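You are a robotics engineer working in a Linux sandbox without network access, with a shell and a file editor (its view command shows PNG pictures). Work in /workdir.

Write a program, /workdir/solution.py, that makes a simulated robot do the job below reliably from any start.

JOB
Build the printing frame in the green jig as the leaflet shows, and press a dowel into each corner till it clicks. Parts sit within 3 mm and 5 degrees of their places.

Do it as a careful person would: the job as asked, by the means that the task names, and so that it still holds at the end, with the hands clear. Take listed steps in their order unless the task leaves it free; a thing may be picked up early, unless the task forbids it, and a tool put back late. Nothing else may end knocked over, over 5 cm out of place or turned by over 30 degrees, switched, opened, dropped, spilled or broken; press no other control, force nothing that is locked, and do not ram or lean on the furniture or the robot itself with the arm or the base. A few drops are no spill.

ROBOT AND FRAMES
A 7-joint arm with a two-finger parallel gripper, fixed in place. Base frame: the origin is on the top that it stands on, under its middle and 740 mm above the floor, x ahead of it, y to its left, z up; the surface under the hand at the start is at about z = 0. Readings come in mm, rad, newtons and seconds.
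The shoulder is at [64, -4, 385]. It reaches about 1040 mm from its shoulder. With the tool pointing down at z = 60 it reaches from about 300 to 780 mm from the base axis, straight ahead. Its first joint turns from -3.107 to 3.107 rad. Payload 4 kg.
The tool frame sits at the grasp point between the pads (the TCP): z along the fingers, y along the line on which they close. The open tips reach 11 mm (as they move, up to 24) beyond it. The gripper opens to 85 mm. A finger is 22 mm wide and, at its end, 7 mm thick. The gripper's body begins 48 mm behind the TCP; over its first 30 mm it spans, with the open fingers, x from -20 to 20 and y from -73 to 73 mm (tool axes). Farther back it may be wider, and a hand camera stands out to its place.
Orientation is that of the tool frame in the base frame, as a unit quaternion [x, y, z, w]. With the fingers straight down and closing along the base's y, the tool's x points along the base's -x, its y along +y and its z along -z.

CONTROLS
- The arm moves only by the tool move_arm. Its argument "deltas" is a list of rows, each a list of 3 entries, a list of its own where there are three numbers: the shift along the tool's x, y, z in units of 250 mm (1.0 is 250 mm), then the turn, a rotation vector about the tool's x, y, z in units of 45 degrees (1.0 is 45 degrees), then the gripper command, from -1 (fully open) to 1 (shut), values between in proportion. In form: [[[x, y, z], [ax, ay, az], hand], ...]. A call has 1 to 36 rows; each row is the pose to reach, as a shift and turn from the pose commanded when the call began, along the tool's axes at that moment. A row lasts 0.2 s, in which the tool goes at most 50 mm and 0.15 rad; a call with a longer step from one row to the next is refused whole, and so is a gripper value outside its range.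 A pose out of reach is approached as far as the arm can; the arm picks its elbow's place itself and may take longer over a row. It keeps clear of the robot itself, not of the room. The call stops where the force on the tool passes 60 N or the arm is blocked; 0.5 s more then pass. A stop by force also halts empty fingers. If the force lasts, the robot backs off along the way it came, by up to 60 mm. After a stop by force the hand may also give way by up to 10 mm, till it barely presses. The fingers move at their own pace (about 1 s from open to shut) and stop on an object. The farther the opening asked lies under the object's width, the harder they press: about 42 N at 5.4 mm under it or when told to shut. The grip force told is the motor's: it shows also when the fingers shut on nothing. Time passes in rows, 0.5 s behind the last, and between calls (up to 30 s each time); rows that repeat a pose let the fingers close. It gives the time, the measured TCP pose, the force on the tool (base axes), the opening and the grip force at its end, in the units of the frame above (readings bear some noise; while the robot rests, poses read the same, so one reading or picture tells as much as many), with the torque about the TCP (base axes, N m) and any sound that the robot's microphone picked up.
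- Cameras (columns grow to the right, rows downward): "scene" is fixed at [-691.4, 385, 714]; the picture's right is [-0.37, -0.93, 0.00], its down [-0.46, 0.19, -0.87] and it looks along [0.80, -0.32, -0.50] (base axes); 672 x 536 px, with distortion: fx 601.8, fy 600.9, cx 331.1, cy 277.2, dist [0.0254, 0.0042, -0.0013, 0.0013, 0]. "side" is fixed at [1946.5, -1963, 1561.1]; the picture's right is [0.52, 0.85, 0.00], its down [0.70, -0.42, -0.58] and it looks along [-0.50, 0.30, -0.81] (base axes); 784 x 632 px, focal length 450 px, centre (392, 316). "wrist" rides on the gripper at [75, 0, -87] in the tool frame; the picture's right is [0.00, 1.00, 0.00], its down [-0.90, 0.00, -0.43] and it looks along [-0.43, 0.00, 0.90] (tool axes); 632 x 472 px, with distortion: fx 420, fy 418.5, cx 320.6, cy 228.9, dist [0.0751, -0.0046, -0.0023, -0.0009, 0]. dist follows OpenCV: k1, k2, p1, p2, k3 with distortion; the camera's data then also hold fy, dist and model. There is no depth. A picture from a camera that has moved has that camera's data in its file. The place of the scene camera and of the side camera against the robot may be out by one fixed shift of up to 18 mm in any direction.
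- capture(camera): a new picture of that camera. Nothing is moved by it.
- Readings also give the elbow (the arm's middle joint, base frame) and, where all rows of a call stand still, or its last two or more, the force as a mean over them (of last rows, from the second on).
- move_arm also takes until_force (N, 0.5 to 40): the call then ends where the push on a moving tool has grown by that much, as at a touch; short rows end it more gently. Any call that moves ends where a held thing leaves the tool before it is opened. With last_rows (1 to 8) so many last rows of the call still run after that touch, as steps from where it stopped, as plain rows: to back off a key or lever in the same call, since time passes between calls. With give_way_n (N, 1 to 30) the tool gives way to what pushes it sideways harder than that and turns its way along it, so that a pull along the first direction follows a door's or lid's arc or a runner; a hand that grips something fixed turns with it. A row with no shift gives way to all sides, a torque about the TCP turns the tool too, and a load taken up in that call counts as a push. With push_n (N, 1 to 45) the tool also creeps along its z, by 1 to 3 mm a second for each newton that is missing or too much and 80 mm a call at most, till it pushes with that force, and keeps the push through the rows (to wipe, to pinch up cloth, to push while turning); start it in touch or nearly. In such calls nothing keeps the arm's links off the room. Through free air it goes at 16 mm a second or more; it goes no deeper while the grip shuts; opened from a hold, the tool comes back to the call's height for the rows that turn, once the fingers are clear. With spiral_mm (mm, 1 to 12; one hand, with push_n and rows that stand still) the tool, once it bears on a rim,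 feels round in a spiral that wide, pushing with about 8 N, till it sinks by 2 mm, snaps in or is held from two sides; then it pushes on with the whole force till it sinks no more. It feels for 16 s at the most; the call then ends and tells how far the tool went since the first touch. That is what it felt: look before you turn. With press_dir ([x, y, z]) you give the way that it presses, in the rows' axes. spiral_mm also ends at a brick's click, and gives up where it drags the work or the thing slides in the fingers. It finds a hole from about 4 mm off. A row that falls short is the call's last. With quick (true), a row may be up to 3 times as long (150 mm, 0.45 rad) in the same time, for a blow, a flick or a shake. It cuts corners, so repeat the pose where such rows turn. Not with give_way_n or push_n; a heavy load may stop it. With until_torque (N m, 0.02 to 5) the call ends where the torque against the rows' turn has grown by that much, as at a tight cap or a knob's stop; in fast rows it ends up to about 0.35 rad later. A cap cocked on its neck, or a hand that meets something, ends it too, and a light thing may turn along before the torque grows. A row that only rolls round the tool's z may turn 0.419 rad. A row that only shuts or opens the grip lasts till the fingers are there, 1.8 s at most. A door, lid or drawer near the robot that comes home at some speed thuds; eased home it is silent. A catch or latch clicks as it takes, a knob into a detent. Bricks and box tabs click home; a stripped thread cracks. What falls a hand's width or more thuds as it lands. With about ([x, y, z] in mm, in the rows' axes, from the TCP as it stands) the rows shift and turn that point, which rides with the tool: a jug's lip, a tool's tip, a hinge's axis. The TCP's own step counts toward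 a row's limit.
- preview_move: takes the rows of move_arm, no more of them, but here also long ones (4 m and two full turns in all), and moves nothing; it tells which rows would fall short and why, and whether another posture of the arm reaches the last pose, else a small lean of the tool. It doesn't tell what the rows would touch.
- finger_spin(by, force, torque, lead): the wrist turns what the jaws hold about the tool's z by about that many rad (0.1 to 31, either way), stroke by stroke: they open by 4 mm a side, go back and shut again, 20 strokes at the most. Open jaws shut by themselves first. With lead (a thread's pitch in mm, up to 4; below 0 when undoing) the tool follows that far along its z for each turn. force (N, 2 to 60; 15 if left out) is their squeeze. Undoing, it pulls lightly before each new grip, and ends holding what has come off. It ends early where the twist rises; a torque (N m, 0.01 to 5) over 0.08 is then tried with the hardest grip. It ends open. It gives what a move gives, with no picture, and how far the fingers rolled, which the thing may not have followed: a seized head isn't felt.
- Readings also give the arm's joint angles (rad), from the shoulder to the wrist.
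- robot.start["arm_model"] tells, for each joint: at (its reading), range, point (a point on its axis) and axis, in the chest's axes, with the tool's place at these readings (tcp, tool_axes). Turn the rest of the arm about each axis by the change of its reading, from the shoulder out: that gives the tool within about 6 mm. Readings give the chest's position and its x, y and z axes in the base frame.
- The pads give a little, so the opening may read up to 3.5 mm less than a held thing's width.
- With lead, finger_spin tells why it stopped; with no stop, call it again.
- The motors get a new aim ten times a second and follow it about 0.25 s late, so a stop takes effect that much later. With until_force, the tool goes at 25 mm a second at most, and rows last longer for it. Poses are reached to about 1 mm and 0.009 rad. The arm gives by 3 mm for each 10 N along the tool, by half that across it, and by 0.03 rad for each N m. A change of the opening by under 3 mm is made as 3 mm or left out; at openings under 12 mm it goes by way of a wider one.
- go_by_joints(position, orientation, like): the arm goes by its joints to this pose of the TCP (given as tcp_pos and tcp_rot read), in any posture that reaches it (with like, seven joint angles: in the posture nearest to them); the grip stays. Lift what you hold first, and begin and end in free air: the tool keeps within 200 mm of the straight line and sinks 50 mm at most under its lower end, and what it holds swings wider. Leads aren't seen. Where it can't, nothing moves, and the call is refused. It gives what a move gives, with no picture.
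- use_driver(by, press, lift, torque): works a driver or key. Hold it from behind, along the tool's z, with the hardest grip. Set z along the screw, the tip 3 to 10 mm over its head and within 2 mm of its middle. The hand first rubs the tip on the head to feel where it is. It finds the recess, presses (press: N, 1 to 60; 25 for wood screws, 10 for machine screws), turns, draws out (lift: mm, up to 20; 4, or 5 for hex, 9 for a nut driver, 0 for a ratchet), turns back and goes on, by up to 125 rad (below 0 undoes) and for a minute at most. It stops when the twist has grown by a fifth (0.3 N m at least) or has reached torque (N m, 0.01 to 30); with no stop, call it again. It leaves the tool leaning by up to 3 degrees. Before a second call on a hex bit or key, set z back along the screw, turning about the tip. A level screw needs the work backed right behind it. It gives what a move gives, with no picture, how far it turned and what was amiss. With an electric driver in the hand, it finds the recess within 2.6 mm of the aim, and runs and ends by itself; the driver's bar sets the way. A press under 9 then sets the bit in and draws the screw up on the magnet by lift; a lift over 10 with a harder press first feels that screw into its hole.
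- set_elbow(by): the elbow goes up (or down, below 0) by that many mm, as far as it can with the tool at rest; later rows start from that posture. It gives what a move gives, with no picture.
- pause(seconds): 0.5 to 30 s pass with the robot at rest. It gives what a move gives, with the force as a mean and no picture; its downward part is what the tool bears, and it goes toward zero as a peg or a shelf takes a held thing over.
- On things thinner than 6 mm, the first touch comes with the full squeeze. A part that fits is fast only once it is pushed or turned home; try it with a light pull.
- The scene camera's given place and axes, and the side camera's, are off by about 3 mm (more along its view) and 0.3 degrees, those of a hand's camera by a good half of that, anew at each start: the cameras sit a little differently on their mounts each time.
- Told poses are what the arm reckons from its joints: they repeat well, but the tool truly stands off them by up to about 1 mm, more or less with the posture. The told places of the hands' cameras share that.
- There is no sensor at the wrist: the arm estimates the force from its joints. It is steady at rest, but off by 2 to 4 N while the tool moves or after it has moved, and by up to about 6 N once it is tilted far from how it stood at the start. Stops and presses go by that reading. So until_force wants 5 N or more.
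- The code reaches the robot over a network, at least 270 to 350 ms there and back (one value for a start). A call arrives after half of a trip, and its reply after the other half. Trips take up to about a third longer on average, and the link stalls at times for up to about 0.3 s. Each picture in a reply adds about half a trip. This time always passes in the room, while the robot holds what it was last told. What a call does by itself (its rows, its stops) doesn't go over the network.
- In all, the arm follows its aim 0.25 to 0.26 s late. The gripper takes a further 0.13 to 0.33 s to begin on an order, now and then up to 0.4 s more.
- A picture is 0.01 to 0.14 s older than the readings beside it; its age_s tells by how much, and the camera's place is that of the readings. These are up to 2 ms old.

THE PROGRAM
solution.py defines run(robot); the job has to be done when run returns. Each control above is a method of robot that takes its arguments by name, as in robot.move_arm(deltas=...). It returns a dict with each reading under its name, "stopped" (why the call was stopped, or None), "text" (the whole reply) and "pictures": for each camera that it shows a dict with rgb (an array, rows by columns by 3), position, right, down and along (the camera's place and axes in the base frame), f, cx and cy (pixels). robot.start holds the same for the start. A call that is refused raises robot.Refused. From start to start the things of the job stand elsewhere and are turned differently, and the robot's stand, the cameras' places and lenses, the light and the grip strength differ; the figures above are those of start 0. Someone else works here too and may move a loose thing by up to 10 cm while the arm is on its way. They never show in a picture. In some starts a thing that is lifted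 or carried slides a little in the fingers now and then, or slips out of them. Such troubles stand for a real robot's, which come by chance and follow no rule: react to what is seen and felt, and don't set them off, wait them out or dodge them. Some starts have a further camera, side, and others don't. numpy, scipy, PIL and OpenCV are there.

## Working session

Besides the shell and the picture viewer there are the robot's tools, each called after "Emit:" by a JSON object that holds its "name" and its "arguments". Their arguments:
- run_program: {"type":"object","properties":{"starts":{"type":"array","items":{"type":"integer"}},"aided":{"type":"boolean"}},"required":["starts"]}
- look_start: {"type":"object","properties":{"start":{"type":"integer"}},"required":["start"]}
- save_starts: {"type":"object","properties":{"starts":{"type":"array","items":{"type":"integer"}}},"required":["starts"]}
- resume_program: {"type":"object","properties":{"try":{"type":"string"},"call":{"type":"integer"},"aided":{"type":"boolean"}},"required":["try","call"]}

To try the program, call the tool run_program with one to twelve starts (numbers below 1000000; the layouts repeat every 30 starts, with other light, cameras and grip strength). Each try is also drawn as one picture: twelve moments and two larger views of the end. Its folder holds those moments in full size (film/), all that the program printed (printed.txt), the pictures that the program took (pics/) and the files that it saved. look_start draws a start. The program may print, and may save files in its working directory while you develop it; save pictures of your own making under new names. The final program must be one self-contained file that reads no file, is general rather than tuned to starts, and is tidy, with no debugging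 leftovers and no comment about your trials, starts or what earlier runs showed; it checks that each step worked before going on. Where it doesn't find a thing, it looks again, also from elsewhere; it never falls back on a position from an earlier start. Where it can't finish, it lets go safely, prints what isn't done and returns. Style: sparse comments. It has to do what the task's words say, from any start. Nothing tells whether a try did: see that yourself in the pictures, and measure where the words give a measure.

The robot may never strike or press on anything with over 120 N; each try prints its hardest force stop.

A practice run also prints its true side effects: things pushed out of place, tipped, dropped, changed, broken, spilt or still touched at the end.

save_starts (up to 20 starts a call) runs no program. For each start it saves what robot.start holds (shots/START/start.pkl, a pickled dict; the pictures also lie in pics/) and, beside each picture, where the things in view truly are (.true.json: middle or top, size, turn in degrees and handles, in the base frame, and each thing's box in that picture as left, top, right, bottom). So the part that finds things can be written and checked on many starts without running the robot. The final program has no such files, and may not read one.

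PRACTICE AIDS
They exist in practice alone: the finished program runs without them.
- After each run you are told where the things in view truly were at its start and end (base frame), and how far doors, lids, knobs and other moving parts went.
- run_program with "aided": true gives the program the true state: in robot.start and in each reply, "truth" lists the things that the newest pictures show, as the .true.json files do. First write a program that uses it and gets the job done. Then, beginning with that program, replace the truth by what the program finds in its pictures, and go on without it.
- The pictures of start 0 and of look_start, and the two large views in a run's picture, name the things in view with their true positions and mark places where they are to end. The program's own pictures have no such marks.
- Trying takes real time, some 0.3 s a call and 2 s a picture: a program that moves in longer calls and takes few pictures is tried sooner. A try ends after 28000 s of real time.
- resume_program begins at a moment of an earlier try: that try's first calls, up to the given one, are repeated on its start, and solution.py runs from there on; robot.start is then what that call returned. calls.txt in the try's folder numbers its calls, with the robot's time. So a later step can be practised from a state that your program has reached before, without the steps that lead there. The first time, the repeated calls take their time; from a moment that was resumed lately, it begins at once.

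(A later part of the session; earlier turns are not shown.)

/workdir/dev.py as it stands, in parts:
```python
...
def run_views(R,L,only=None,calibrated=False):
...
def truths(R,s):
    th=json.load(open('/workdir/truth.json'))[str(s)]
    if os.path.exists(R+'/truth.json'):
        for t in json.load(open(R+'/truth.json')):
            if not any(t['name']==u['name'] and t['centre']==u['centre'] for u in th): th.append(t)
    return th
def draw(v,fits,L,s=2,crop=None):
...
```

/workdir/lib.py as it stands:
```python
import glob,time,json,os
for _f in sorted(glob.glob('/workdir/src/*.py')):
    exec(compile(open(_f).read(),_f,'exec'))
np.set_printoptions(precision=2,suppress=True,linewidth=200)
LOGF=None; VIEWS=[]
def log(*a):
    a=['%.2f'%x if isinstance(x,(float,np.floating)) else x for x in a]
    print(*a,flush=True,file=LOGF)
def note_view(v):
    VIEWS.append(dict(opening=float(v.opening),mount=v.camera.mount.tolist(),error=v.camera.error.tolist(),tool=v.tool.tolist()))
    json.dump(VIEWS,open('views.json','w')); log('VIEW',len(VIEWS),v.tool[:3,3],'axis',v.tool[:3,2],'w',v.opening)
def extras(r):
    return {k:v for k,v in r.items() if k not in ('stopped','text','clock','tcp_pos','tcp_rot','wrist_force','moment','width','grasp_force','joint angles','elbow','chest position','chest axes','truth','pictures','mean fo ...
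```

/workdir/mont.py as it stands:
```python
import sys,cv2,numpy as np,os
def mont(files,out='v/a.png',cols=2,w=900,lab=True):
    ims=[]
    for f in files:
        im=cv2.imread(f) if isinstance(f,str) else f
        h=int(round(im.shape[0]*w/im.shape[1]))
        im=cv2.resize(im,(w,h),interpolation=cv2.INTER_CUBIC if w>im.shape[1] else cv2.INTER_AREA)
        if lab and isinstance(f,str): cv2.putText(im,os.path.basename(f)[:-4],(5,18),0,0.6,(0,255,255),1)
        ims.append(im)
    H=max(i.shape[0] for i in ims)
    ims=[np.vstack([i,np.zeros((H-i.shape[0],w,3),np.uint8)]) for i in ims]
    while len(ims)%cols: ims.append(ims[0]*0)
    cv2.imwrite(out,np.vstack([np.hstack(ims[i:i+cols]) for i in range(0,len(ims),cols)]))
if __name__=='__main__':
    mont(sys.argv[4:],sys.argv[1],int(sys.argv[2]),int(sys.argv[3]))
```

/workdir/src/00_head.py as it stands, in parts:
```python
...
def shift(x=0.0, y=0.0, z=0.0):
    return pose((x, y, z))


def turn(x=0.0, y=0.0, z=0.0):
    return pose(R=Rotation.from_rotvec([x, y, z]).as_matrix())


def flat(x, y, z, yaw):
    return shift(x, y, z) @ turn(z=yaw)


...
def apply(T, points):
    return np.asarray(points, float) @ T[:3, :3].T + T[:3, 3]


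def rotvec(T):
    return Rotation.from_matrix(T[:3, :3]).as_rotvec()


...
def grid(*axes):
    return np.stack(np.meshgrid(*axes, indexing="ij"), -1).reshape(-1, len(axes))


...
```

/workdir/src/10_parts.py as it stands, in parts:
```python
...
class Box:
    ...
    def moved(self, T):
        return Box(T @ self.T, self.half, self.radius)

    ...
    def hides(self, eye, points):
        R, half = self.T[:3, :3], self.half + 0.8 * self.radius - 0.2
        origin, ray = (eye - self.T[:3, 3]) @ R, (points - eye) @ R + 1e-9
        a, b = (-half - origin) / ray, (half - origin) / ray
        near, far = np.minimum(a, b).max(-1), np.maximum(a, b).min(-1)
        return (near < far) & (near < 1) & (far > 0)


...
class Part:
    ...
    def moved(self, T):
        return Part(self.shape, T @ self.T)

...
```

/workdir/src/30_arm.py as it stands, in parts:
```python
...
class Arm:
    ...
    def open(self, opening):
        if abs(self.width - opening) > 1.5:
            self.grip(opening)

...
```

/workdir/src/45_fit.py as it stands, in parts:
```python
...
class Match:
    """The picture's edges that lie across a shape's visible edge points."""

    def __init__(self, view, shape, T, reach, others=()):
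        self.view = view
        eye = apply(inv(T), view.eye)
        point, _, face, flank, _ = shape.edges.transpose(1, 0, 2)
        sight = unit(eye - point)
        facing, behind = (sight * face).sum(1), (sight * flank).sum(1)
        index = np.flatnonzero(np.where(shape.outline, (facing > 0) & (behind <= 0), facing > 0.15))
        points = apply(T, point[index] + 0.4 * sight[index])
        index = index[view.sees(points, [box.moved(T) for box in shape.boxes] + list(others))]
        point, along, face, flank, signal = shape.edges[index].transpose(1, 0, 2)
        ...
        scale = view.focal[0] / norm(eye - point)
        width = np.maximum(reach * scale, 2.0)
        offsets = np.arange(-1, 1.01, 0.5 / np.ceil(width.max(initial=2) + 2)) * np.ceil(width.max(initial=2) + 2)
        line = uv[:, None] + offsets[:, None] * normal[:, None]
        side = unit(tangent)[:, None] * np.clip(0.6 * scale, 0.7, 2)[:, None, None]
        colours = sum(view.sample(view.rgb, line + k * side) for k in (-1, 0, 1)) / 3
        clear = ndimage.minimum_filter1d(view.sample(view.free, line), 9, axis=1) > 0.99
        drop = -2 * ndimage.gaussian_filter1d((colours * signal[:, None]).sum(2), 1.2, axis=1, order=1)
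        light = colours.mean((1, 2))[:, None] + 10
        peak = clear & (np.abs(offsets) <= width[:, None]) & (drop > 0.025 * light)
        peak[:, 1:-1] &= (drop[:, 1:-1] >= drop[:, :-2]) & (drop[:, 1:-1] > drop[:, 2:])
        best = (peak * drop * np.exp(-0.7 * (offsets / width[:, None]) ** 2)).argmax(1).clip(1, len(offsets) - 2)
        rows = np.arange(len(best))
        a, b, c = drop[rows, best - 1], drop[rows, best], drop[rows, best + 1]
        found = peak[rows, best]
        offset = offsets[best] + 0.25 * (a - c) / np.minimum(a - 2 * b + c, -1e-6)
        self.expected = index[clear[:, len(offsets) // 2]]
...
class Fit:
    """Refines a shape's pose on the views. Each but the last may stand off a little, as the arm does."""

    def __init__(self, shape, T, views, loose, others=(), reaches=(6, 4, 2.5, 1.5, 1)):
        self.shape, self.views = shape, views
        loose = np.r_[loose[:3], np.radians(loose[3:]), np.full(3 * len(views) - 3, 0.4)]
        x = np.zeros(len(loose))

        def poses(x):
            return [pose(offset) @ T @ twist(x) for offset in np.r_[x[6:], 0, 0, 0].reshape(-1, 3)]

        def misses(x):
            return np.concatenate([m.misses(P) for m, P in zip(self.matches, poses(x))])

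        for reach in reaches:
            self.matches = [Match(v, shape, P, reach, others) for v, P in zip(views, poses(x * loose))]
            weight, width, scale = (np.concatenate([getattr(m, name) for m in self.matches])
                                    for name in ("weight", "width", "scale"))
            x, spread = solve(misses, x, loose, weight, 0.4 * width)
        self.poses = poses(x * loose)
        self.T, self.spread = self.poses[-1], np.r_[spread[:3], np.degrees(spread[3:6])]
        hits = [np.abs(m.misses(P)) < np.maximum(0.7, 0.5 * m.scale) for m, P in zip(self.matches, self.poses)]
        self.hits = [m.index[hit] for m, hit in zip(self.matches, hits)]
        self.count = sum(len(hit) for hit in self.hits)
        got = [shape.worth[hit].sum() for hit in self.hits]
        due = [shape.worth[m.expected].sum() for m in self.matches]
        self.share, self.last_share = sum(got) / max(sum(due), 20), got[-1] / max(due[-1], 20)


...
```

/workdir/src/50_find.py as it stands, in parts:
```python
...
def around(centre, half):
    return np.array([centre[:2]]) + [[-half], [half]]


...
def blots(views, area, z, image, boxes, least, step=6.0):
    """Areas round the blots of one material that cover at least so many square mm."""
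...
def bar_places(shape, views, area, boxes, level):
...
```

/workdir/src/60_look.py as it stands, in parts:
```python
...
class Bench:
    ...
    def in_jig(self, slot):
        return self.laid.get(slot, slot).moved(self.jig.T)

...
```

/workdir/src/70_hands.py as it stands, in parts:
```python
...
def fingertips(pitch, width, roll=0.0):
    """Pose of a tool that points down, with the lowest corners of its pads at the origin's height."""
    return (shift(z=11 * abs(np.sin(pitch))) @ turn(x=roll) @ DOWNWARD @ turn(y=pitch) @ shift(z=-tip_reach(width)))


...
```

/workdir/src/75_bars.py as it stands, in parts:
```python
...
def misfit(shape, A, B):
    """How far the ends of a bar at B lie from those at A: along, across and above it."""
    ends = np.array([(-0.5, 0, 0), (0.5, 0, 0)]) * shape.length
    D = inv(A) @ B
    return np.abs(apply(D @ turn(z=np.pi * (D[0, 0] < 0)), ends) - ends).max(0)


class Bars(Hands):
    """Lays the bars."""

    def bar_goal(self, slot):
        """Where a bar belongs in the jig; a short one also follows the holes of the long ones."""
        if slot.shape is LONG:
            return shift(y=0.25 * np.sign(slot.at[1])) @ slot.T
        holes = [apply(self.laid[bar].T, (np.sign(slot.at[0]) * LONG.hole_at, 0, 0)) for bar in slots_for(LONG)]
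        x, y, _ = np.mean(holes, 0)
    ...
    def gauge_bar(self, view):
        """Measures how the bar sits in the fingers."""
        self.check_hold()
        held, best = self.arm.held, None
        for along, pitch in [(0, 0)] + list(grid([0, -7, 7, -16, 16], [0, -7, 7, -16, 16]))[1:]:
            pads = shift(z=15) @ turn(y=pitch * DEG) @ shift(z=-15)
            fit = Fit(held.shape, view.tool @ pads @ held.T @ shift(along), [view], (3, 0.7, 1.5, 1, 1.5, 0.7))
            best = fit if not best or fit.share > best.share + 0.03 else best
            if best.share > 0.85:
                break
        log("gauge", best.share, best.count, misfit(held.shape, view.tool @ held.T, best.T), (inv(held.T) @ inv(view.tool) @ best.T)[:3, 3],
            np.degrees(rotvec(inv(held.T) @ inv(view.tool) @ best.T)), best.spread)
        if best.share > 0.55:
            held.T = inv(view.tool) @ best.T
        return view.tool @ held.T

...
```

Emit:
{"name": "run_program", "arguments": {"starts": [0,1,12,18]}}

```text
start 0: the program crashed; ended at 169 s after 87 calls; force stops 0; side effects: none; picture: runs/013_start0/film.png
truly, at the start (base frame, mm): frame jig middle [258.0, 201.0, 16.0], turned -88.0 degrees; long frame bar middle [-39.0, 315.0, 18.0], turned 91.0 degrees; short frame bar middle [596.0, 247.0, 18.0], turned 95.0 degrees; long frame bar middle [27.0, 316.0, 18.0], turned 91.0 degrees; short frame bar middle [658.0, 253.0, 18.0], turned 95.0 degrees; beech dowel middle [513.0, 187.0, 11.0], turned 178.0 degrees; beech dowel middle [540.0, 345.0, 11.0], turned 34.0 degrees; beech dowel middle [559.0, 133.0, 11.0], turned 63.0 degrees; beech dowel middle [557.0, 174.0, 11.0], turned 1.0 degrees; frame leaflet middle [331.0, 508.0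, 133.0], turned -2.0 degrees; dowel board middle [595.0, 247.0, 9.0], turned 5.0 degrees
truly, at the end (base frame, mm): frame jig middle [258.0, 201.0, 16.0], turned -88.0 degrees; long frame bar middle [172.0, 198.0, 33.0], turned 92.0 degrees; short frame bar middle [597.0, 246.0, 18.0], turned 95.0 degrees; long frame bar middle [344.0, 204.0, 33.0], turned 93.0 degrees; short frame bar middle [658.0, 253.0, 18.0], turned 95.0 degrees; beech dowel middle [513.0, 187.0, 11.0], turned 178.0 degrees; beech dowel middle [540.0, 345.0, 11.0], turned 34.0 degrees; beech dowel middle [559.0, 133.0, 11.0], turned 63.0 degrees; beech dowel middle [557.0, 174.0, 11.0], turned 1.0 degrees; dowel board middle [595.0, 247.0, 9.0], turned 5.0 degrees; frame leaflet middle [331.0, 508.0, 133.0], turned -2.0 degrees
Traceback (most recent call last):
  File "solution.py", line 9, in run
    b.take_bar(bar,slot); b.put_bar(slot)
    ~~~~~~~~~~^^^^^^^^^^
  File "/workdir/src/75_bars.py", line 63, in take_bar
    self.arm.path([change @ T for T in leg.way_out[1:]], 15)
    ~~~~~~~~~~~~~^^^^^^^^^^^^^^^^^^^^^^^^^^^^^^^^^^^^^^^^^^^
  File "/workdir/src/30_arm.py", line 52, in path
    raise Trouble("a move was stopped")
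<run_path>.Trouble: a move was stopped

start 1: the program ran to its end; ended at 270 s after 143 calls; force stops 0; side effects: none; picture: runs/013_start1/film.png
truly, at the start (base frame, mm): frame jig middle [429.0, -73.0, 16.0], turned 60.0 degrees; long frame bar middle [224.0, 254.0, 18.0], turned 46.0 degrees; short frame bar middle [687.0, -239.0, 18.0], turned 30.0 degrees; long frame bar middle [329.0, 276.0, 18.0], turned -139.0 degrees; short frame bar middle [702.0, -298.0, 18.0], turned -149.0 degrees; beech dowel middle [668.0, -211.0, 11.0], turned -110.0 degrees; beech dowel middle [707.0, -182.0, 11.0], turned -79.0 degrees; beech dowel middle [565.0, -236.0, 11.0], turned -123.0 degrees; beech dowel middle [719.0, -145.0, 23.0], turned 30.0 degrees; frame leaflet middle [661.0, 168.0, 133.0], turned -44.0 degrees
truly, at the end (base frame, mm): frame jig middle [429.0, -73.0, 16.0], turned 60.0 degrees; long frame bar middle [354.0, -30.0, 33.0], turned 60.0 degrees; short frame bar middle [361.0, -191.0, 33.0], turned -30.0 degrees; long frame bar middle [504.0, -117.0, 33.0], turned 60.0 degrees; short frame bar middle [497.0, 45.0, 33.0], turned -30.0 degrees; beech dowel middle [668.0, -211.0, 11.0], turned -114.0 degrees; beech dowel middle [707.0, -182.0, 11.0], turned -77.0 degrees; beech dowel middle [565.0, -236.0, 11.0], turned -132.0 degrees; beech dowel middle [719.0, -145.0, 23.0], turned 30.0 degrees; frame leaflet middle [661.0, 168.0, 133.0], turned -44.0 degrees
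truly, parts that move: brown mailer front wall turns from 90 (shut) to 0 (open) degrees: 0 at the start, 0 to 0 on the way, 0 at the end; brown mailer right front ear turns from 90 (shut) to 0 (open) degrees: -0 at the start, -0 to -0 on the way, -0 at the end
done 281.4084005355835

start 12: the program crashed; ended at 207 s after 101 calls; force stops 0; side effects: fr short0 is still touched; picture: runs/013_start12/film.png
truly, at the start (base frame, mm): frame jig middle [325.0, 240.0, 16.0], turned 0.0 degrees; long frame bar middle [15.0, 307.0, 18.0], turned 95.0 degrees; short frame bar middle [614.0, 284.0, 18.0], turned 86.0 degrees; long frame bar middle [81.0, 312.0, 18.0], turned 95.0 degrees; short frame bar middle [676.0, 280.0, 18.0], turned 86.0 degrees; beech dowel middle [506.0, 356.0, 5.0], turned -4.0 degrees; beech dowel middle [583.0, 325.0, 11.0], turned 41.0 degrees; beech dowel middle [549.0, 184.0, 11.0], turned 73.0 degrees; beech dowel middle [652.0, 159.0, 9.0], turned -121.0 degrees; dowel board middle [613.0, 284.0, 9.0], turned -4.0 degrees
truly, at the end (base frame, mm): frame jig middle [325.0, 240.0, 16.0], turned 0.0 degrees; long frame bar middle [325.0, 326.0, 33.0], turned 0.0 degrees; short frame bar middle [190.0, 220.0, 113.0], turned -90.0 degrees; long frame bar middle [326.0, 154.0, 33.0], turned 0.0 degrees; short frame bar middle [676.0, 280.0, 18.0], turned 86.0 degrees; beech dowel middle [506.0, 356.0, 5.0], turned -4.0 degrees; beech dowel middle [583.0, 325.0, 11.0], turned 41.0 degrees; beech dowel middle [549.0, 184.0, 11.0], turned 73.0 degrees; beech dowel middle [652.0, 159.0, 9.0], turned -121.0 degrees; long bar board middle [48.0, 309.0, 3.0], turned 5.0 degrees; frame leaflet middle [354.0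, 523.0, 133.0], turned -1.0 degrees; dowel board middle [613.0, 284.0, 9.0], turned -4.0 degrees
Traceback (most recent call last):
  File "solution.py", line 9, in run
    b.take_bar(bar,slot); b.put_bar(slot)
                          ~~~~~~~~~^^^^^^
  File "/workdir/src/75_bars.py", line 130, in put_bar
    raise Trouble("the " + slot.shape.name + " did not go into its place")
<run_path>.Trouble: the short bar did not go into its place

start 18: the program crashed; ended at 74 s after 28 calls; force stops 0; side effects: none; picture: runs/013_start18/film.png
truly, at the start (base frame, mm): frame jig middle [275.0, 290.0, 16.0], turned 0.0 degrees; long frame bar middle [-72.0, 425.0, 18.0], turned 94.0 degrees; short frame bar middle [577.0, 296.0, 18.0], turned 90.0 degrees; long frame bar middle [13.0, 339.0, 18.0], turned 89.0 degrees; short frame bar middle [635.0, 184.0, 18.0], turned -86.0 degrees; beech dowel middle [489.0, 274.0, 11.0], turned -14.0 degrees; beech dowel middle [478.0, 168.0, 5.0], turned -13.0 degrees; beech dowel middle [471.0, 214.0, 5.0], turned -178.0 degrees; beech dowel middle [458.0, 410.0, 5.0], turned -12.0 degrees; dowel board middle [576.0, 296.0, 9.0], turned 0.0 degrees; frame leaflet middle [387.0, 576.0, 133.0], turned -2.0 degrees
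truly, at the end (base frame, mm): frame jig middle [275.0, 290.0, 16.0], turned 0.0 degrees; long frame bar middle [-72.0, 425.0, 18.0], turned 94.0 degrees; short frame bar middle [577.0, 296.0, 18.0], turned 90.0 degrees; long frame bar middle [13.0, 339.0, 18.0], turned 89.0 degrees; short frame bar middle [635.0, 184.0, 18.0], turned -86.0 degrees; beech dowel middle [489.0, 274.0, 11.0], turned -14.0 degrees; beech dowel middle [478.0, 168.0, 5.0], turned -13.0 degrees; beech dowel middle [471.0, 214.0, 5.0], turned -178.0 degrees; beech dowel middle [458.0, 410.0, 5.0], turned -12.0 degrees; dowel board middle [576.0, 296.0, 9.0], turned 0.0 degrees; frame leaflet middle [387.0, 576.0, 133.0], turned -2.0 degrees
Traceback (most recent call last):
  File "solution.py", line 9, in run
    b.take_bar(bar,slot); b.put_bar(slot)
    ~~~~~~~~~~^^^^^^^^^^
  File "/workdir/src/75_bars.py", line 47, in take_bar
    raise Trouble("no grip reaches the " + bar.shape.name)
<run_path>.Trouble: no grip reaches the long bar
```

```bash
cd /workdir && cat > L.sh <<'E'
#!/bin/bash
# usage: L.sh run start [tail]
grep -v -E "sift|VIEW" runs/$(printf %03d $1)_start$2/log.txt | sed -e "s/{'stopped in row.*//" -e 's/stopped in row/row/' -e 's/the force on the tool changed.*/TOUCH/' -e 's/np.float64//g' -e 's/array//g' -e 's/  */ /g' | cut -c1-190 | tail -n ${3:-40}
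E
chmod +x L.sh; ./L.sh 13 0 1000 | grep -v "^ \." | tail -32; ./L.sh 13 0 6; echo; ./L.sh 13 12 1000 | grep -v "^ \." | sed -n '/==== short/,$p'; echo;  ./L.sh 13 18 1000 | grep -v "^ \."| tail -12
```

```text
jig in hand view 0.85 17 [0.55 0.1 0.37] [-0.05 -0.02 0.02] [0.16 0.22 0.53 0.09 0.1 0.08]
line up [0.43 0.5 1.78]
gauge 1.00 62 [0. 0.02 0.08] [-0. 0.01 0.06] [ 0. 0.01 -0. ] [0.04 0.08 0.3 0.25 0.16 0.03]
jig in hand view 0.85 17 [0.42 0.15 0.42] [-0.05 -0.02 0.07] [0.16 0.22 0.53 0.09 0.1 0.08]
line up [0.47 0.44 0.92]
gauge 1.00 62 [0. 0.01 0.03] [-0. -0. 0.01] [-0.02 0.01 -0. ] [0.04 0.08 0.3 0.25 0.16 0.03]
jig in hand view 0.90 18 [0.48 0.2 0.51] [-0.06 -0.03 0.06] [0.16 0.21 0.46 0.1 0.1 0.08]
line up [0.65 0.78 1.1 ]
gauge 1.00 63 [0.02 0.26 0.49] [-0.02 0.08 0.12] [ 0.16 0.14 -0.07] [0.04 0.08 0.3 0.25 0.16 0.03]
set down 0 [0.58 0.78 1.78]
inspect jig 0.92 [258.11 200.48 0.28] 92.28
check 1.00 [0.15 0.98 1.12] [ 0.15 -85.85 33.56]
===== long bar [ 0. 86. 32.5]
choose ((2.0140018296176705), (0.0), ([-56. , 0. , 20.84]), ([-0.01, -0. , -1. ]), 8)
hover fit 1.00 [-39.82 314.73 18.81] [0.21 0.49 0.48] [0.05 0.04 0.22 0.2 0.06 0.01]
gauge 0.99 63 [0.19 0.34 1.1 ] [-0.19 0.09 -0.97] [-0.45 -0.05 0.09] [0.04 0.08 0.31 0.25 0.16 0.03]
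gauge 1.00 64 [0.03 0.04 0.74] [0.03 0.04 0.52] [-0.12 0.08 0. ] [0.04 0.08 0.31 0.24 0.16 0.03]
jig in hand view 0.95 19 [-0.09 0.71 0.49] [ 0.03 -0.01 -0.15] [0.16 0.22 0.44 0.09 0.1 0.08]
line up [0.73 1.32 0.92]
gauge 1.00 64 [0. 0.04 0.13] [-0. 0.02 0.05] [ 0.02 0.03 -0.01] [0.04 0.08 0.3 0.24 0.16 0.03]
jig in hand view 1.00 20 [-0.05 0.44 0.63] [ 0.03 -0.04 -0.04] [0.16 0.22 0.45 0.09 0.1 0.08]
line up [0.69 0.83 0.66]
gauge 1.00 64 [0. 0.01 0.08] [-0. -0. -0.03] [ 0. -0.02 -0. ] [0.04 0.08 0.3 0.24 0.16 0.03]
jig in hand view 0.90 18 [-0.14 0.63 0.32] [-0. -0.01 -0.05] [0.17 0.23 0.45 0.09 0.1 0.09]
line up [0.17 0.92 0.51]
gauge 1.00 64 [0.01 0.22 0.14] [ 0.01 0.05 -0.02] [-0.06 -0.05 -0.06] [0.04 0.08 0.3 0.24 0.16 0.03]
set down 0 [0.05 0.96 2.04]
inspect jig 0.78 [257.73 200.45 0.26] 92.32
check 1.00 [0.27 0.53 1.07] [ 0.27 86.38 33.54]
===== short bar [-136. 0. 32.5]
choose ((1.6001928851265779), (0.48), ([-27.54, 0. , 28.96]), ([-0.02, 0.21, -0.98]), 3)
hover fit 1.00 [596.36 247.01 18.56] [0.34 0.37 0.74] [0.09 0.13 0.17 0.69 0.08 0.02]
 . 161.80 [599.2 213.9 121.1] [-0.02 0.21 -0.98] F [-0.9 0.4 -1. ] w 46.40 
hover fit 1.00 [596.36 247.01 18.56] [0.34 0.37 0.74] [0.09 0.13 0.17 0.69 0.08 0.02]
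 . 163.80 [600.1 214.4 72.7] [-0.03 0.21 -0.98] F [ 1.6 -0.2 -1.5] w 46.40 
 . 166.10 [599. 214. 40.9] [-0.02 0.21 -0.98] F [ 1.8 -1.1 -0.8] w 46.40 
 . 167.80 [599.3 214.1 41.4] [-0.02 0.21 -0.98] F [ 1.7 -0.8 -0.3] w 27.90 
 . 169.20 [599.4 214.1 72.4] [-0.02 0.21 -0.98] F [ 1.5 -0.8 -0.4] w 0.00 row 4: the held thing left the tool; the commanded pose is 

===== short bar [-136. 0. 32.5]
choose ((1.3973974868663392), (0.0), ([-28. , 0. , 20.84]), ([ 0.01, -0.01, -1. ]), 1)
hover fit 1.00 [615.19 283.86 18.27] [1.03 0.1 1.18] [0.05 0.12 0.18 0.62 0.11 0.02]
gauge 0.81 62 [ 1.53 1.22 13.47] [ 1.19 0.45 -5.26] [-0.75 -4.7 -0.47] [0.07 0.16 0.65 0.86 0.52 0.12]
gauge 0.90 65 [ 1.65 1.55 10.73] [-1.43 -0.51 4.2 ] [1.46 3.75 0.55] [0.06 0.16 0.3 0.87 0.24 0.04]
gauge 0.73 47 [19.92 0.18 1.61] [19.92 -0.08 0.47] [-0.2 0.65 0.06] [0.07 0.17 0.18 0.94 0.2 0.03]
gauge 0.99 73 [19.76 0.23 2.29] [-19.75 0.15 -0.89] [ 0.62 -0.81 -0.04] [0.06 0.15 0.27 0.84 0.21 0.11]

loose short bar [ 13.73 361.13 19.67] [88.92 -0.01 0.63]
loose short bar [577.14 296.84 18.49] [90.37 0.21 0.36]
loose short bar [635.15 184.08 18.12] [93.58 0.39 0.46]
loose long bar [656.53 133.47 -9.76] [ 93.54 0.58 -25.13]
loose long bar [584.25 342.15 5.35] [ 89.97 1.57 -16.92]
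loose dowel [458.37 411.49 5.17] [79.81 89.36 4.19]
loose dowel [470.43 213.42 3.99] [93.93 84.59 2.07]
loose dowel [489.21 273.87 5.71] [77.32 88.02 0.68]
loose dowel [477.96 167.24 4.51] [79.86 83.12 -1.86]
survey time 70.93
===== long bar [ 0. -86. 32.5]
choose None
```

```bash
cd /workdir && ./L.sh 13 1 1000 | grep -E "====|set down|line up|check|jig in|inspect"
```

```text
===== long bar [ 0. -86. 32.5]
jig in hand view 1.00 20 [-0.67 0.61 0.54] [-0.06 0.02 -0.11] [0.16 0.2 0.46 0.09 0.1 0.08]
line up [0.01 0.56 1.84]
jig in hand view 0.95 19 [-0.88 0.8 0.6 ] [-0.06 0.03 -0.1 ] [0.16 0.21 0.47 0.09 0.1 0.08]
line up [0.64 0.97 0.82]
jig in hand view 0.95 19 [-0.64 0.43 0.64] [-0.05 0.03 -0.1 ] [0.16 0.21 0.47 0.09 0.1 0.08]
line up [0.16 0.91 1.21]
set down 0 [1.54 0.98 2.02]
inspect jig 0.89 [429.77 -71.77 0.37] 60.17
check 0.99 [0.62 0.72 0.81] [ -0.61 -85.94 33.3 ]
===== long bar [ 0. 86. 32.5]
jig in hand view 1.00 20 [-0.51 -0.4 0.65] [ 0.03 -0.03 -0.1 ] [0.17 0.22 0.46 0.09 0.1 0.08]
line up [0.39 0.72 0.69]
jig in hand view 0.95 19 [-0.4 -0.61 0.6 ] [ 0.03 -0.03 -0.08] [0.18 0.22 0.46 0.09 0.1 0.08]
line up [0.43 0.56 0.62]
jig in hand view 1.00 20 [-0.61 -0.68 0.46] [ 0.04 -0.02 -0.11] [0.16 0.21 0.45 0.09 0.1 0.08]
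line up [0.81 0.93 0.81]
set down 0 [0.21 1.74 0.89]
inspect jig 0.81 [430.02 -72.2 0.13] 60.17
check 0.94 [0.71 0.95 0.94] [ 0.71 85.82 33.36]
===== short bar [-136. 0. 32.5]
jig in hand view 0.81 43 [-1.75 0.07 0.17] [0.05 0.08 0.08] [0.11 0.18 0.27 0.07 0.09 0.07]
line up [0.85 1.38 0.41]
jig in hand view 0.81 39 [-1.52 -0.05 0.23] [0.04 0.09 0.03] [0.12 0.18 0.32 0.1 0.09 0.07]
line up [1.5 1.13 3.58]
jig in hand view 0.81 42 [-1.7 -0.08 -0.01] [0.02 0.07 0.11] [0.11 0.18 0.28 0.08 0.09 0.07]
line up [0.55 0.3 3.04]
set down 0 [ 0.51 1.54 13.61]
set down 1.20 [ 0.32 0.86 14.09]
set down 2.00 [0.19 1.48 1.32]
inspect jig 0.84 [430.2 -72.53 0.26] 60.17
check 0.96 [0.39 0.4 0.84] [-136.23 0.39 33.34]
===== short bar [136. 0. 32.5]
jig in hand view 0.77 40 [-0.79 0.48 0.07] [ 0.02 -0.02 -0.03] [0.12 0.18 0.34 0.1 0.09 0.07]
line up [0.55 0.49 1.94]
jig in hand view 0.78 40 [-0.83 0.32 -0.13] [ 0.07 -0.02 -0.02] [0.11 0.18 0.29 0.08 0.09 0.07]
line up [0.44 0.7 0.91]
jig in hand view 0.78 42 [-0.81 0.49 0.08] [ 0.09 -0.03 -0.02] [0.11 0.18 0.27 0.07 0.09 0.07]
line up [0.44 0.24 0.39]
set down 0 [ 0.1 0.6 12.9]
set down 1.20 [0.27 0.26 0.91]
inspect jig 0.84 [430.01 -72.32 0.32] 60.18
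check 1.00 [0.19 0.31 1.19] [136.2 -0.19 33.69]
```

```bash
cd /workdir && ls runs/013_start12/pics | tail -8; grep -E "VIEW|gauge" runs/013_start12/log.txt | tail -10 | cut -c1-150; python3 mont.py v/a.png 2 900 $(ls runs/013_start12/pics/*wrist.png | tail -5 | sed -n '1p;2p;3p;5p')
```

```text
120_wrist.json
120_wrist.png
122_wrist.json
122_wrist.png
125_wrist.json
125_wrist.png
127_wrist.json
127_wrist.png
VIEW 24 [325.3  202.11 330.36] axis [-0.   -0.02 -1.  ] w 85.20
VIEW 25 [611.97 254.79 119.7 ] axis [ 0.01 -0.01 -1.  ] w 46.10
VIEW 26 [190.79 267.1  133.3 ] axis [ 0. -0. -1.] w 28.10
gauge 0.81 62 [ 1.53  1.22 13.47] [ 1.19  0.45 -5.26] [-0.75 -4.7  -0.47] [0.07 0.16 0.65 0.86 0.52 0.12]
VIEW 27 [192.09 268.43 135.92] axis [-0.01 -0.08 -1.  ] w 28.10
gauge 0.90 65 [ 1.65  1.55 10.73] [-1.43 -0.51  4.2 ] [1.46 3.75 0.55] [0.06 0.16 0.3  0.87 0.24 0.04]
VIEW 28 [189.79 268.46 134.06] axis [ 0.01 -0.02 -1.  ] w 28.10
gauge 0.73 47 [19.92  0.18  1.61] [19.92 -0.08  0.47] [-0.2   0.65  0.06] [0.07 0.17 0.18 0.94 0.2  0.03]
VIEW 29 [190.16 248.53 133.62] axis [ 0.01 -0.01 -1.  ] w 28.10
gauge 0.99 73 [19.76  0.23  2.29] [-19.75   0.15  -0.89] [ 0.62 -0.81 -0.04] [0.06 0.15 0.27 0.84 0.21 0.11]
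```

View /workdir/v/a.png

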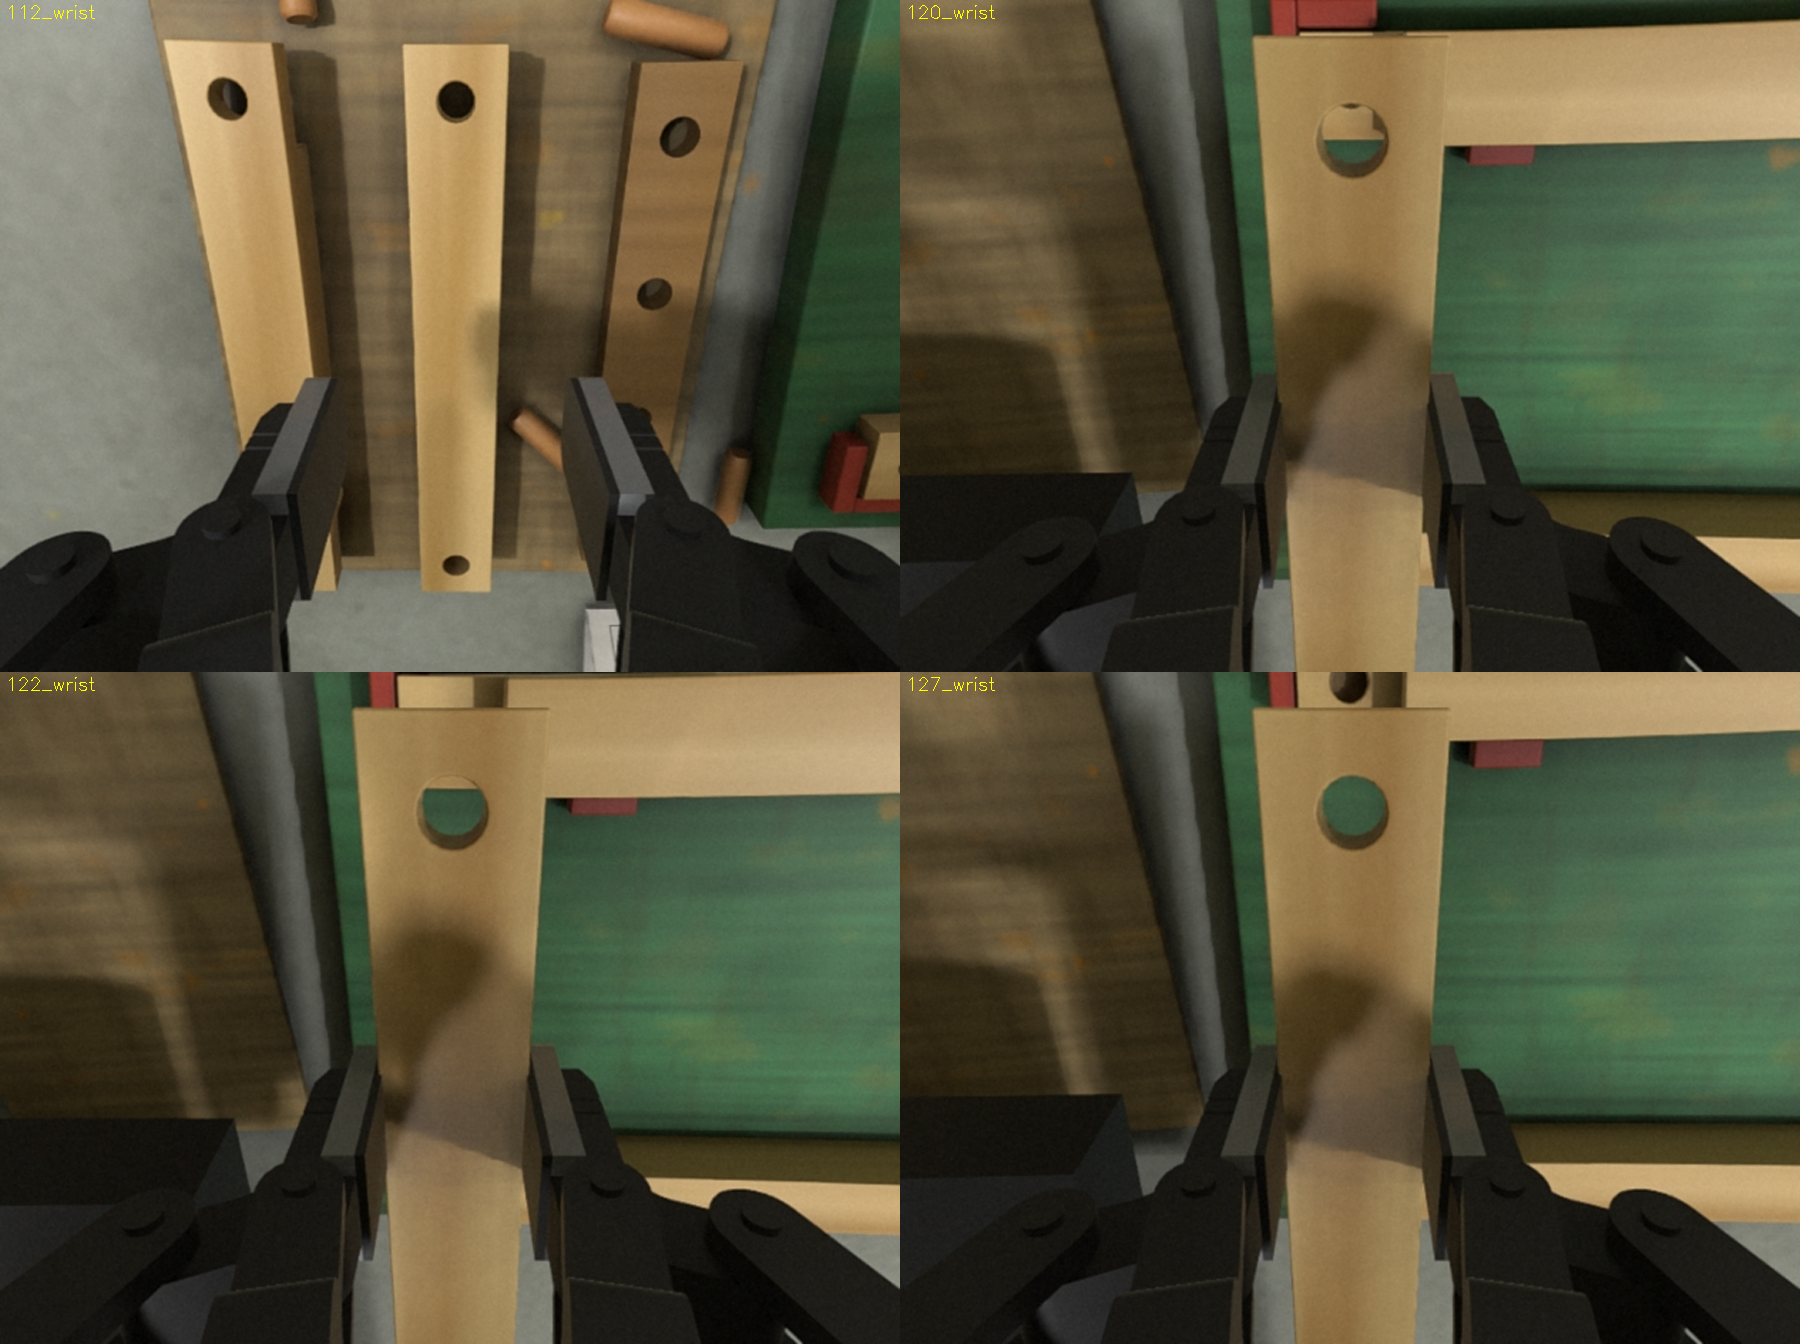

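```bash
cd /workdir && python3 - <<'E'
def sub(f,a,b,n=1):
    s=open(f).read(); assert a in s,(f,a); open(f,'w').write(s.replace(a,b,n))
sub('src/45_fit.py','def __init__(self, view, shape, T, reach, others=()):','def __init__(self, view, shape, T, reach, others=(), alike=()):')
sub('src/45_fit.py','''        light = colours''','''        for box in alike:
            blends = box.hides(view.eye, view.eye + 4 * (apply(T, point) - view.eye))
            drop[blends] = np.abs(drop[blends])
        light = colours''')
sub('src/45_fit.py','''    """The picture's edges that lie across a shape's visible edge points."""''','''    """The picture's edges that lie across a shape's visible edge points.

    The boxes in others may hide the shape; against those in alike it may look lighter or darker.
    """''')
sub('src/45_fit.py','reaches=(6, 4, 2.5, 1.5, 1)):','reaches=(6, 4, 2.5, 1.5, 1), alike=()):')
sub('src/45_fit.py','Match(v, shape, P, reach, others) for','Match(v, shape, P, reach, others, alike) for')
s=open('src/75_bars.py').read()
a=s.index('        held, best = self.arm.held, None'); b=s.index('        log("gauge"')
s=s[:a]+'''        held = self.arm.held
        best = fit_held_bar(held, view, [box for slot in self.laid for box in self.in_jig(slot).boxes])
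'''+s[b:]
s=s.replace('''class Bars(''','''def fit_held_bar(held, view, wood):
    """Fits the bar where it was in the fingers and, if that is poor, also where it may have slid to."""
    def fit(T, reaches):
        return Fit(held.shape, view.tool @ T, [view], (3, 0.7, 1.5, 1, 1.5, 0.7), reaches=reaches, alike=wood)

    fits = [fit(held.T, (1.8, 1.2, 0.8, 0.8))]
    for along, pitch in sorted(grid(np.arange(-18, 19, 6), np.arange(-18, 19, 6)), key=norm):
        if max(f.share for f in fits) > 0.92:
            break
        slid = shift(z=15) @ turn(y=pitch * DEG) @ shift(z=-15) @ held.T @ shift(along)
        fits.append(fit(slid, (4.5, 3, 1.8, 1.2, 0.8)))
    return max(fits, key=lambda f: f.share + 0.08 * (f is fits[0]))


class Bars(''')
open('src/75_bars.py','w').write(s)
E
cat > t7.py <<'E'
import sys
exec(open('lib.py').read()); from dev import *
rng=np.random.default_rng(0)
for R,s in (('runs/013_start12',12),('runs/013_start1',1)):
    cam,V=run_views(R,globals(),None,True)
    jt=[t for t in truths(R,s) if t['name']=='frame jig'][0]; J=flat(*jt['centre'][:2],0,jt['yaw']*DEG)
    groups=0;prev=False
    for i,v in enumerate(V):
        inh=26<v.opening<30
        if inh and not prev: groups+=1
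        prev=inh
        if not inh: continue
        sh,off=(LONG,56) if groups<3 else (SHORT,28)
        wood=[b for sl in SLOTS[:2] for b in sl.moved(J).boxes] if sh is SHORT else []
        H=inv(shift(off,0,-3)@fingertips(0,28)); t=time.time()
        f=fit_held_bar(Part(sh,H),v,wood); D=inv(H)@inv(v.tool)@f.T
        out=[]
        for k in range(2):
            P=shift(z=15)@turn(y=rng.uniform(-12,12)*DEG)@shift(z=-15)@H@shift(rng.uniform(-12,12))
            g=fit_held_bar(Part(sh,P),v,wood); out.append((round(float(g.share),2),misfit(sh,f.T,g.T)))
        print(s,i,sh.name,'%.2f'%f.share,D[:3,3],np.degrees(rotvec(D)),out,'%.1f'%(time.time()-t))
E
python3 t7.py | sed 's/array//g'; grep -E "sift|loose|VIEW" runs/013_start18/log.txt | sed -n '9,40p' | cut -c1-120
```

```text
12 12 long bar 1.00 [ 0.62 -0.12  0.21] [0.31 0.26 0.02] [(0.99, ([0.04, 0.19, 1.26])), (1.0, ([0.16, 0.63, 4.3 ]))] 0.2
12 13 long bar 1.00 [ 0.62 -0.09  0.24] [0.41 0.26 0.02] [(1.0, ([0.07, 0.27, 2.03])), (1.0, ([0.02, 0.04, 0.47]))] 0.1
12 14 long bar 1.00 [ 0.61 -0.08  0.31] [0.4  0.28 0.02] [(1.0, ([0.01, 0.04, 0.35])), (1.0, ([0.07, 0.26, 2.  ]))] 0.2
12 15 long bar 1.00 [ 0.62 -0.12  0.16] [0.41 0.16 0.03] [(1.0, ([0.1 , 0.37, 2.51])), (1.0, ([0.04, 0.16, 1.22]))] 0.2
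12 19 long bar 0.94 [ 0.2  -0.08  0.48] [-0.03  0.49 -0.02] [(0.99, ([0.11, 0.42, 2.98])), (0.94, ([0.04, 0.23, 1.61]))] 0.0
12 20 long bar 0.94 [ 0.21 -0.06  0.59] [-0.02  0.49 -0.01] [(0.97, ([0.37, 1.42, 9.96])), (0.95, ([1.07, 0.46, 3.37]))] 0.1
12 21 long bar 0.94 [ 0.21 -0.06  0.6 ] [-0.01  0.5  -0.01] [(0.97, ([0.02, 0.11, 0.8 ])), (0.95, ([0.27, 0.77, 5.62]))] 0.1
12 22 long bar 0.94 [ 0.2  -0.07  0.58] [-0.03  0.48 -0.01] [(0.95, ([1.09, 0.48, 3.56])), (1.0, ([0.04, 0.19, 1.35]))] 0.0
12 23 long bar 0.91 [ 0.2  -0.15  1.03] [-0.13  0.89  0.07] [(0.95, ([0.13, 0.46, 3.66])), (0.95, ([0.37, 0.92, 7.02]))] 0.6
12 26 short bar 0.70 [ 0.09 -0.17 -0.26] [-0.02 -0.22  0.18] [(0.84, ([26.5 ,  0.3 ,  2.57])), (0.79, ([0.37, 0.25, 0.82]))] 1.6
12 27 short bar 0.89 [-0.39 -0.03 -0.1 ] [ 0.54 -0.21  0.14] [(0.9, ([0.63, 1.14, 8.61])), (0.9, ([0.03, 0.09, 0.57]))] 1.6
12 28 short bar 0.91 [-0.47  0.1   0.19] [ 1.17 -0.22  0.08] [(0.91, ([0.2 , 0.42, 3.29])), (0.91, ([0.26, 0.25, 2.62]))] 1.5
12 29 short bar 0.97 [-0.37 -0.03  0.  ] [0.51 0.02 0.13] [(0.97, ([0.27, 0.45, 3.82])), (0.98, ([0.14, 0.2 , 1.83]))] 0.1
1 12 long bar 0.99 [ 0.15 -0.52  1.36] [-0.03  0.55  0.05] [(0.98, ([0.05, 0.01, 1.78])), (1.01, ([0.02, 0.07, 0.79]))] 0.1
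1 13 long bar 1.00 [ 0.15 -0.6   1.2 ] [-0.18  0.48  0.09] [(1.0, ([0.01, 0.02, 0.26])), (1.0, ([0.06, 0.27, 2.09]))] 0.1
1 14 long bar 1.01 [ 0.16 -0.6   1.14] [-0.18  0.45  0.09] [(1.01, ([0.01, 0.02, 0.39])), (0.98, ([0.09, 0.41, 3.1 ]))] 0.1
1 15 long bar 1.00 [ 0.16 -0.61  1.2 ] [-0.18  0.48  0.1 ] [(1.01, ([0.02, 0.05, 0.84])), (1.01, ([0.04, 0.17, 1.66]))] 0.1
1 16 long bar 1.00 [ 0.13 -0.67  1.3 ] [-0.01  0.56  0.17] [(1.0, ([0.02, 0.1 , 0.8 ])), (1.0, ([0.02, 0.04, 0.56]))] 0.1
1 20 long bar 1.01 [-0.52 -0.85  0.22] [-0.3  -0.14  0.26] [(1.01, ([0.01, 0.03, 0.2 ])), (1.01, ([0.  , 0.01, 0.04]))] 0.0
1 21 long bar 0.98 [-0.5  -0.84  0.4 ] [-0.45 -0.14  0.27] [(0.99, ([0.06, 0.12, 1.44])), (0.97, ([0.11, 0.43, 3.28]))] 0.1
1 22 long bar 0.98 [-0.51 -0.85  0.45] [-0.5  -0.11  0.27] [(0.98, ([0.04, 0.08, 1.01])), (0.98, ([0.01, 0.01, 0.17]))] 0.0
1 23 long bar 0.98 [-0.51 -0.85  0.45] [-0.51 -0.11  0.27] [(0.98, ([0.02, 0.04, 0.42])), (0.98, ([0.03, 0.06, 0.75]))] 0.1
1 24 long bar 1.01 [-0.49 -0.85  0.46] [-0.41 -0.13  0.28] [(0.99, ([0.1 , 0.48, 3.35])), (1.0, ([0.07, 0.16, 1.82]))] 0.1
1 27 short bar 0.96 [-0.18 -0.68 -0.42] [ 0.38 -0.62  0.16] [(0.94, ([0.44, 0.41, 5.6 ])), (0.94, ([0.2 , 0.13, 2.34]))] 0.1
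1 28 short bar 1.01 [-0.18 -0.61  0.29] [0.16 0.03 0.08] [(0.97, ([0.27, 0.26, 3.55])), (0.98, ([0.25, 0.25, 2.95]))] 0.1
1 29 short bar 0.84 [ 0.37 -0.35 -1.79] [ 0.25 -2.02 -0.16] [(0.91, ([0.96, 1.01, 9.94])), (0.88, ([24.71,  0.56,  5.64]))] 1.5
1 30 short bar 1.01 [-0.12 -0.62  0.22] [ 0.14 -0.03  0.09] [(1.01, ([0.06, 0.03, 0.77])), (1.01, ([0.01, 0.01, 0.15]))] 0.1
1 31 short bar 1.00 [-0.26 -0.69 -0.06] [ 0.26 -1.01  0.22] [(1.01, ([0.15, 0.11, 1.91])), (1.0, ([0.04, 0.02, 0.45]))] 0.1
1 32 short bar 1.00 [-0.24 -0.69 -0.77] [ 0.53 -3.28  0.29] [(1.0, ([0.01, 0.  , 0.08])), (1.0, ([0.04, 0.01, 0.46]))] 0.1
1 33 short bar 0.98 [-0.27 -0.65  0.51] [ 0.18 -0.9   0.25] [(0.98, ([0.21, 0.21, 2.5 ])), (0.98, ([0.02, 0.02, 0.25]))] 0.2
1 36 short bar 0.92 [-0.39 -0.72 -1.34] [ 0.49 -0.92  0.08] [(0.92, ([0.07, 0.08, 0.84])), (0.88, ([0.52, 0.28, 5.34]))] 1.6
1 37 short bar 0.98 [-0.47 -0.69 -0.62] [ 0.01 -0.4   0.02] [(0.98, ([0.07, 0.03, 0.81])), (0.98, ([0.09, 0.03, 0.95]))] 0.1
1 38 short bar 0.95 [-0.46 -0.69 -0.65] [ 0.01 -0.43  0.03] [(0.95, ([0.15, 0.1 , 1.81])), (0.95, ([0.02, 0.01, 0.21]))] 0.0
1 39 short bar 0.94 [-0.47 -0.7  -0.64] [-0.02 -0.42  0.04] [(0.94, ([0.07, 0.02, 0.73])), (0.96, ([0.06, 0.03, 0.71]))] 0.0
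1 40 short bar 0.97 [-0.36 -0.64 -0.91] [ 0.47 -1.36  0.19] [(0.97, ([0.07, 0.02, 0.72])), (0.97, ([0.04, 0.01, 0.42]))] 0.1
1 41 short bar 1.01 [-0.48 -0.7  -0.72] [ 0.25 -0.96  0.23] [(1.0, ([0.01, 0.01, 0.08])), (1.0, ([0.06, 0.02, 0.68]))] 0.1
VIEW 9 [ 68.64 423.89 279.48] axis [-0.23 -0.09 -0.97] w 85.20
  sift 300 [-72.4  425.15  18.63] 0.99 241 0.00
  sift 200 [ 13.73 361.13  19.67] 0.58 126 0.00
  sift 200 [ 12.59 299.81  19.58] 0.58 119 0.61
  sift 200 [-74.19 446.73  18.5 ] 0.54 122 1.00
  sift 200 [-70.81 403.56  18.5 ] 0.53 121 1.00
  sift 300 [ 12.19 311.1   18.44] 0.50 133 0.61
  sift 300 [ 11.92 367.17  15.95] 0.49 142 0.67
  sift 200 [-68.73 381.63  18.98] 0.48 109 0.94
  sift 300 [-72.43 401.51  16.18] 0.48 145 0.94
  sift 200 [ 13.85 388.46  18.89] 0.47 106 0.83
  sift 300 [-70.06 447.14  23.88] 0.46 145 0.94
  sift 300 [ 24.82 344.19  49.91] 0.42 103 0.00
loose long bar [-72.4  425.15  18.63] [94.49  0.02  0.19]
loose short bar [ 13.73 361.13  19.67] [88.92 -0.01  0.63]
VIEW 10 [461.14 286.16 255.49] axis [ 0.47 -0.2  -0.86] w 85.20
  sift 200 [577.14 296.84  18.49] 1.00 170 0.00
  sift 200 [635.15 184.08  18.12] 0.99 145 0.00
  sift 200 [509.26 308.3   12.59] 0.80 127 1.00
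  sift 300 [656.53 133.47  -9.76] 0.72 127 0.00
  sift 200 [510.65 284.77   8.24] 0.70 133 1.00
  sift 300 [584.25 342.15   5.35] 0.66 148 0.22
  sift 200 [508.22 325.97  16.51] 0.60 95 0.89
  sift 300 [636.9  162.6   17.47] 0.60 114 0.67
  sift 300 [656.62 113.53  -7.19] 0.55 102 0.89
  sift 200 [633.68 202.93  18.51] 0.48 105 0.89
  sift 300 [651.63 211.08 -11.72] 0.44 122 0.72
  sift 300 [646.95 266.33  -8.9 ] 0.30 98 0.50
  sift 34.00 [458.37 411.49   5.17] 1.00 23 0.00
  sift 34.00 [470.43 213.42   3.99] 1.00 51 0.00
  sift 34.00 [470.43 213.4    3.94] 1.00 51 1.00
  sift 34.00 [489.21 273.87   5.71] 1.00 49 0.00
```

```bash
cd /workdir && cat > t8.py <<'E'
import sys
exec(open('lib.py').read()); from dev import *
R='runs/013_start18'; cam,V=run_views(R,globals(),None,True)
v=V[9]; T=flat(13,339,18,89*DEG); f=Fit(LONG,T,[v],BAR_LOOSE,STAND); print(f.share,f.T[:3,3])
for a in blots([v],around((0,380),330),30,woodness,STAND,2500): print(a); print(np.array(bar_places(LONG,[v],a,STAND,30)))
cv2.imwrite('v/a.png',draw(v,[(LONG,f)],globals(),1.6))
E
python3 t8.py
```

```text
0.9665697674418605 [ 13.01 339.61  18.83]
[[-121.  175.]
 [  79.  597.]]
[[  0.74  17.   346.     1.54]
 [  0.73 -70.   397.     1.68]
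 [  0.65 -70.   418.     1.64]
 [  0.6   14.   310.     1.57]
 [  0.56  17.   370.     1.54]
 [  0.5  -73.   451.     1.64]]
```

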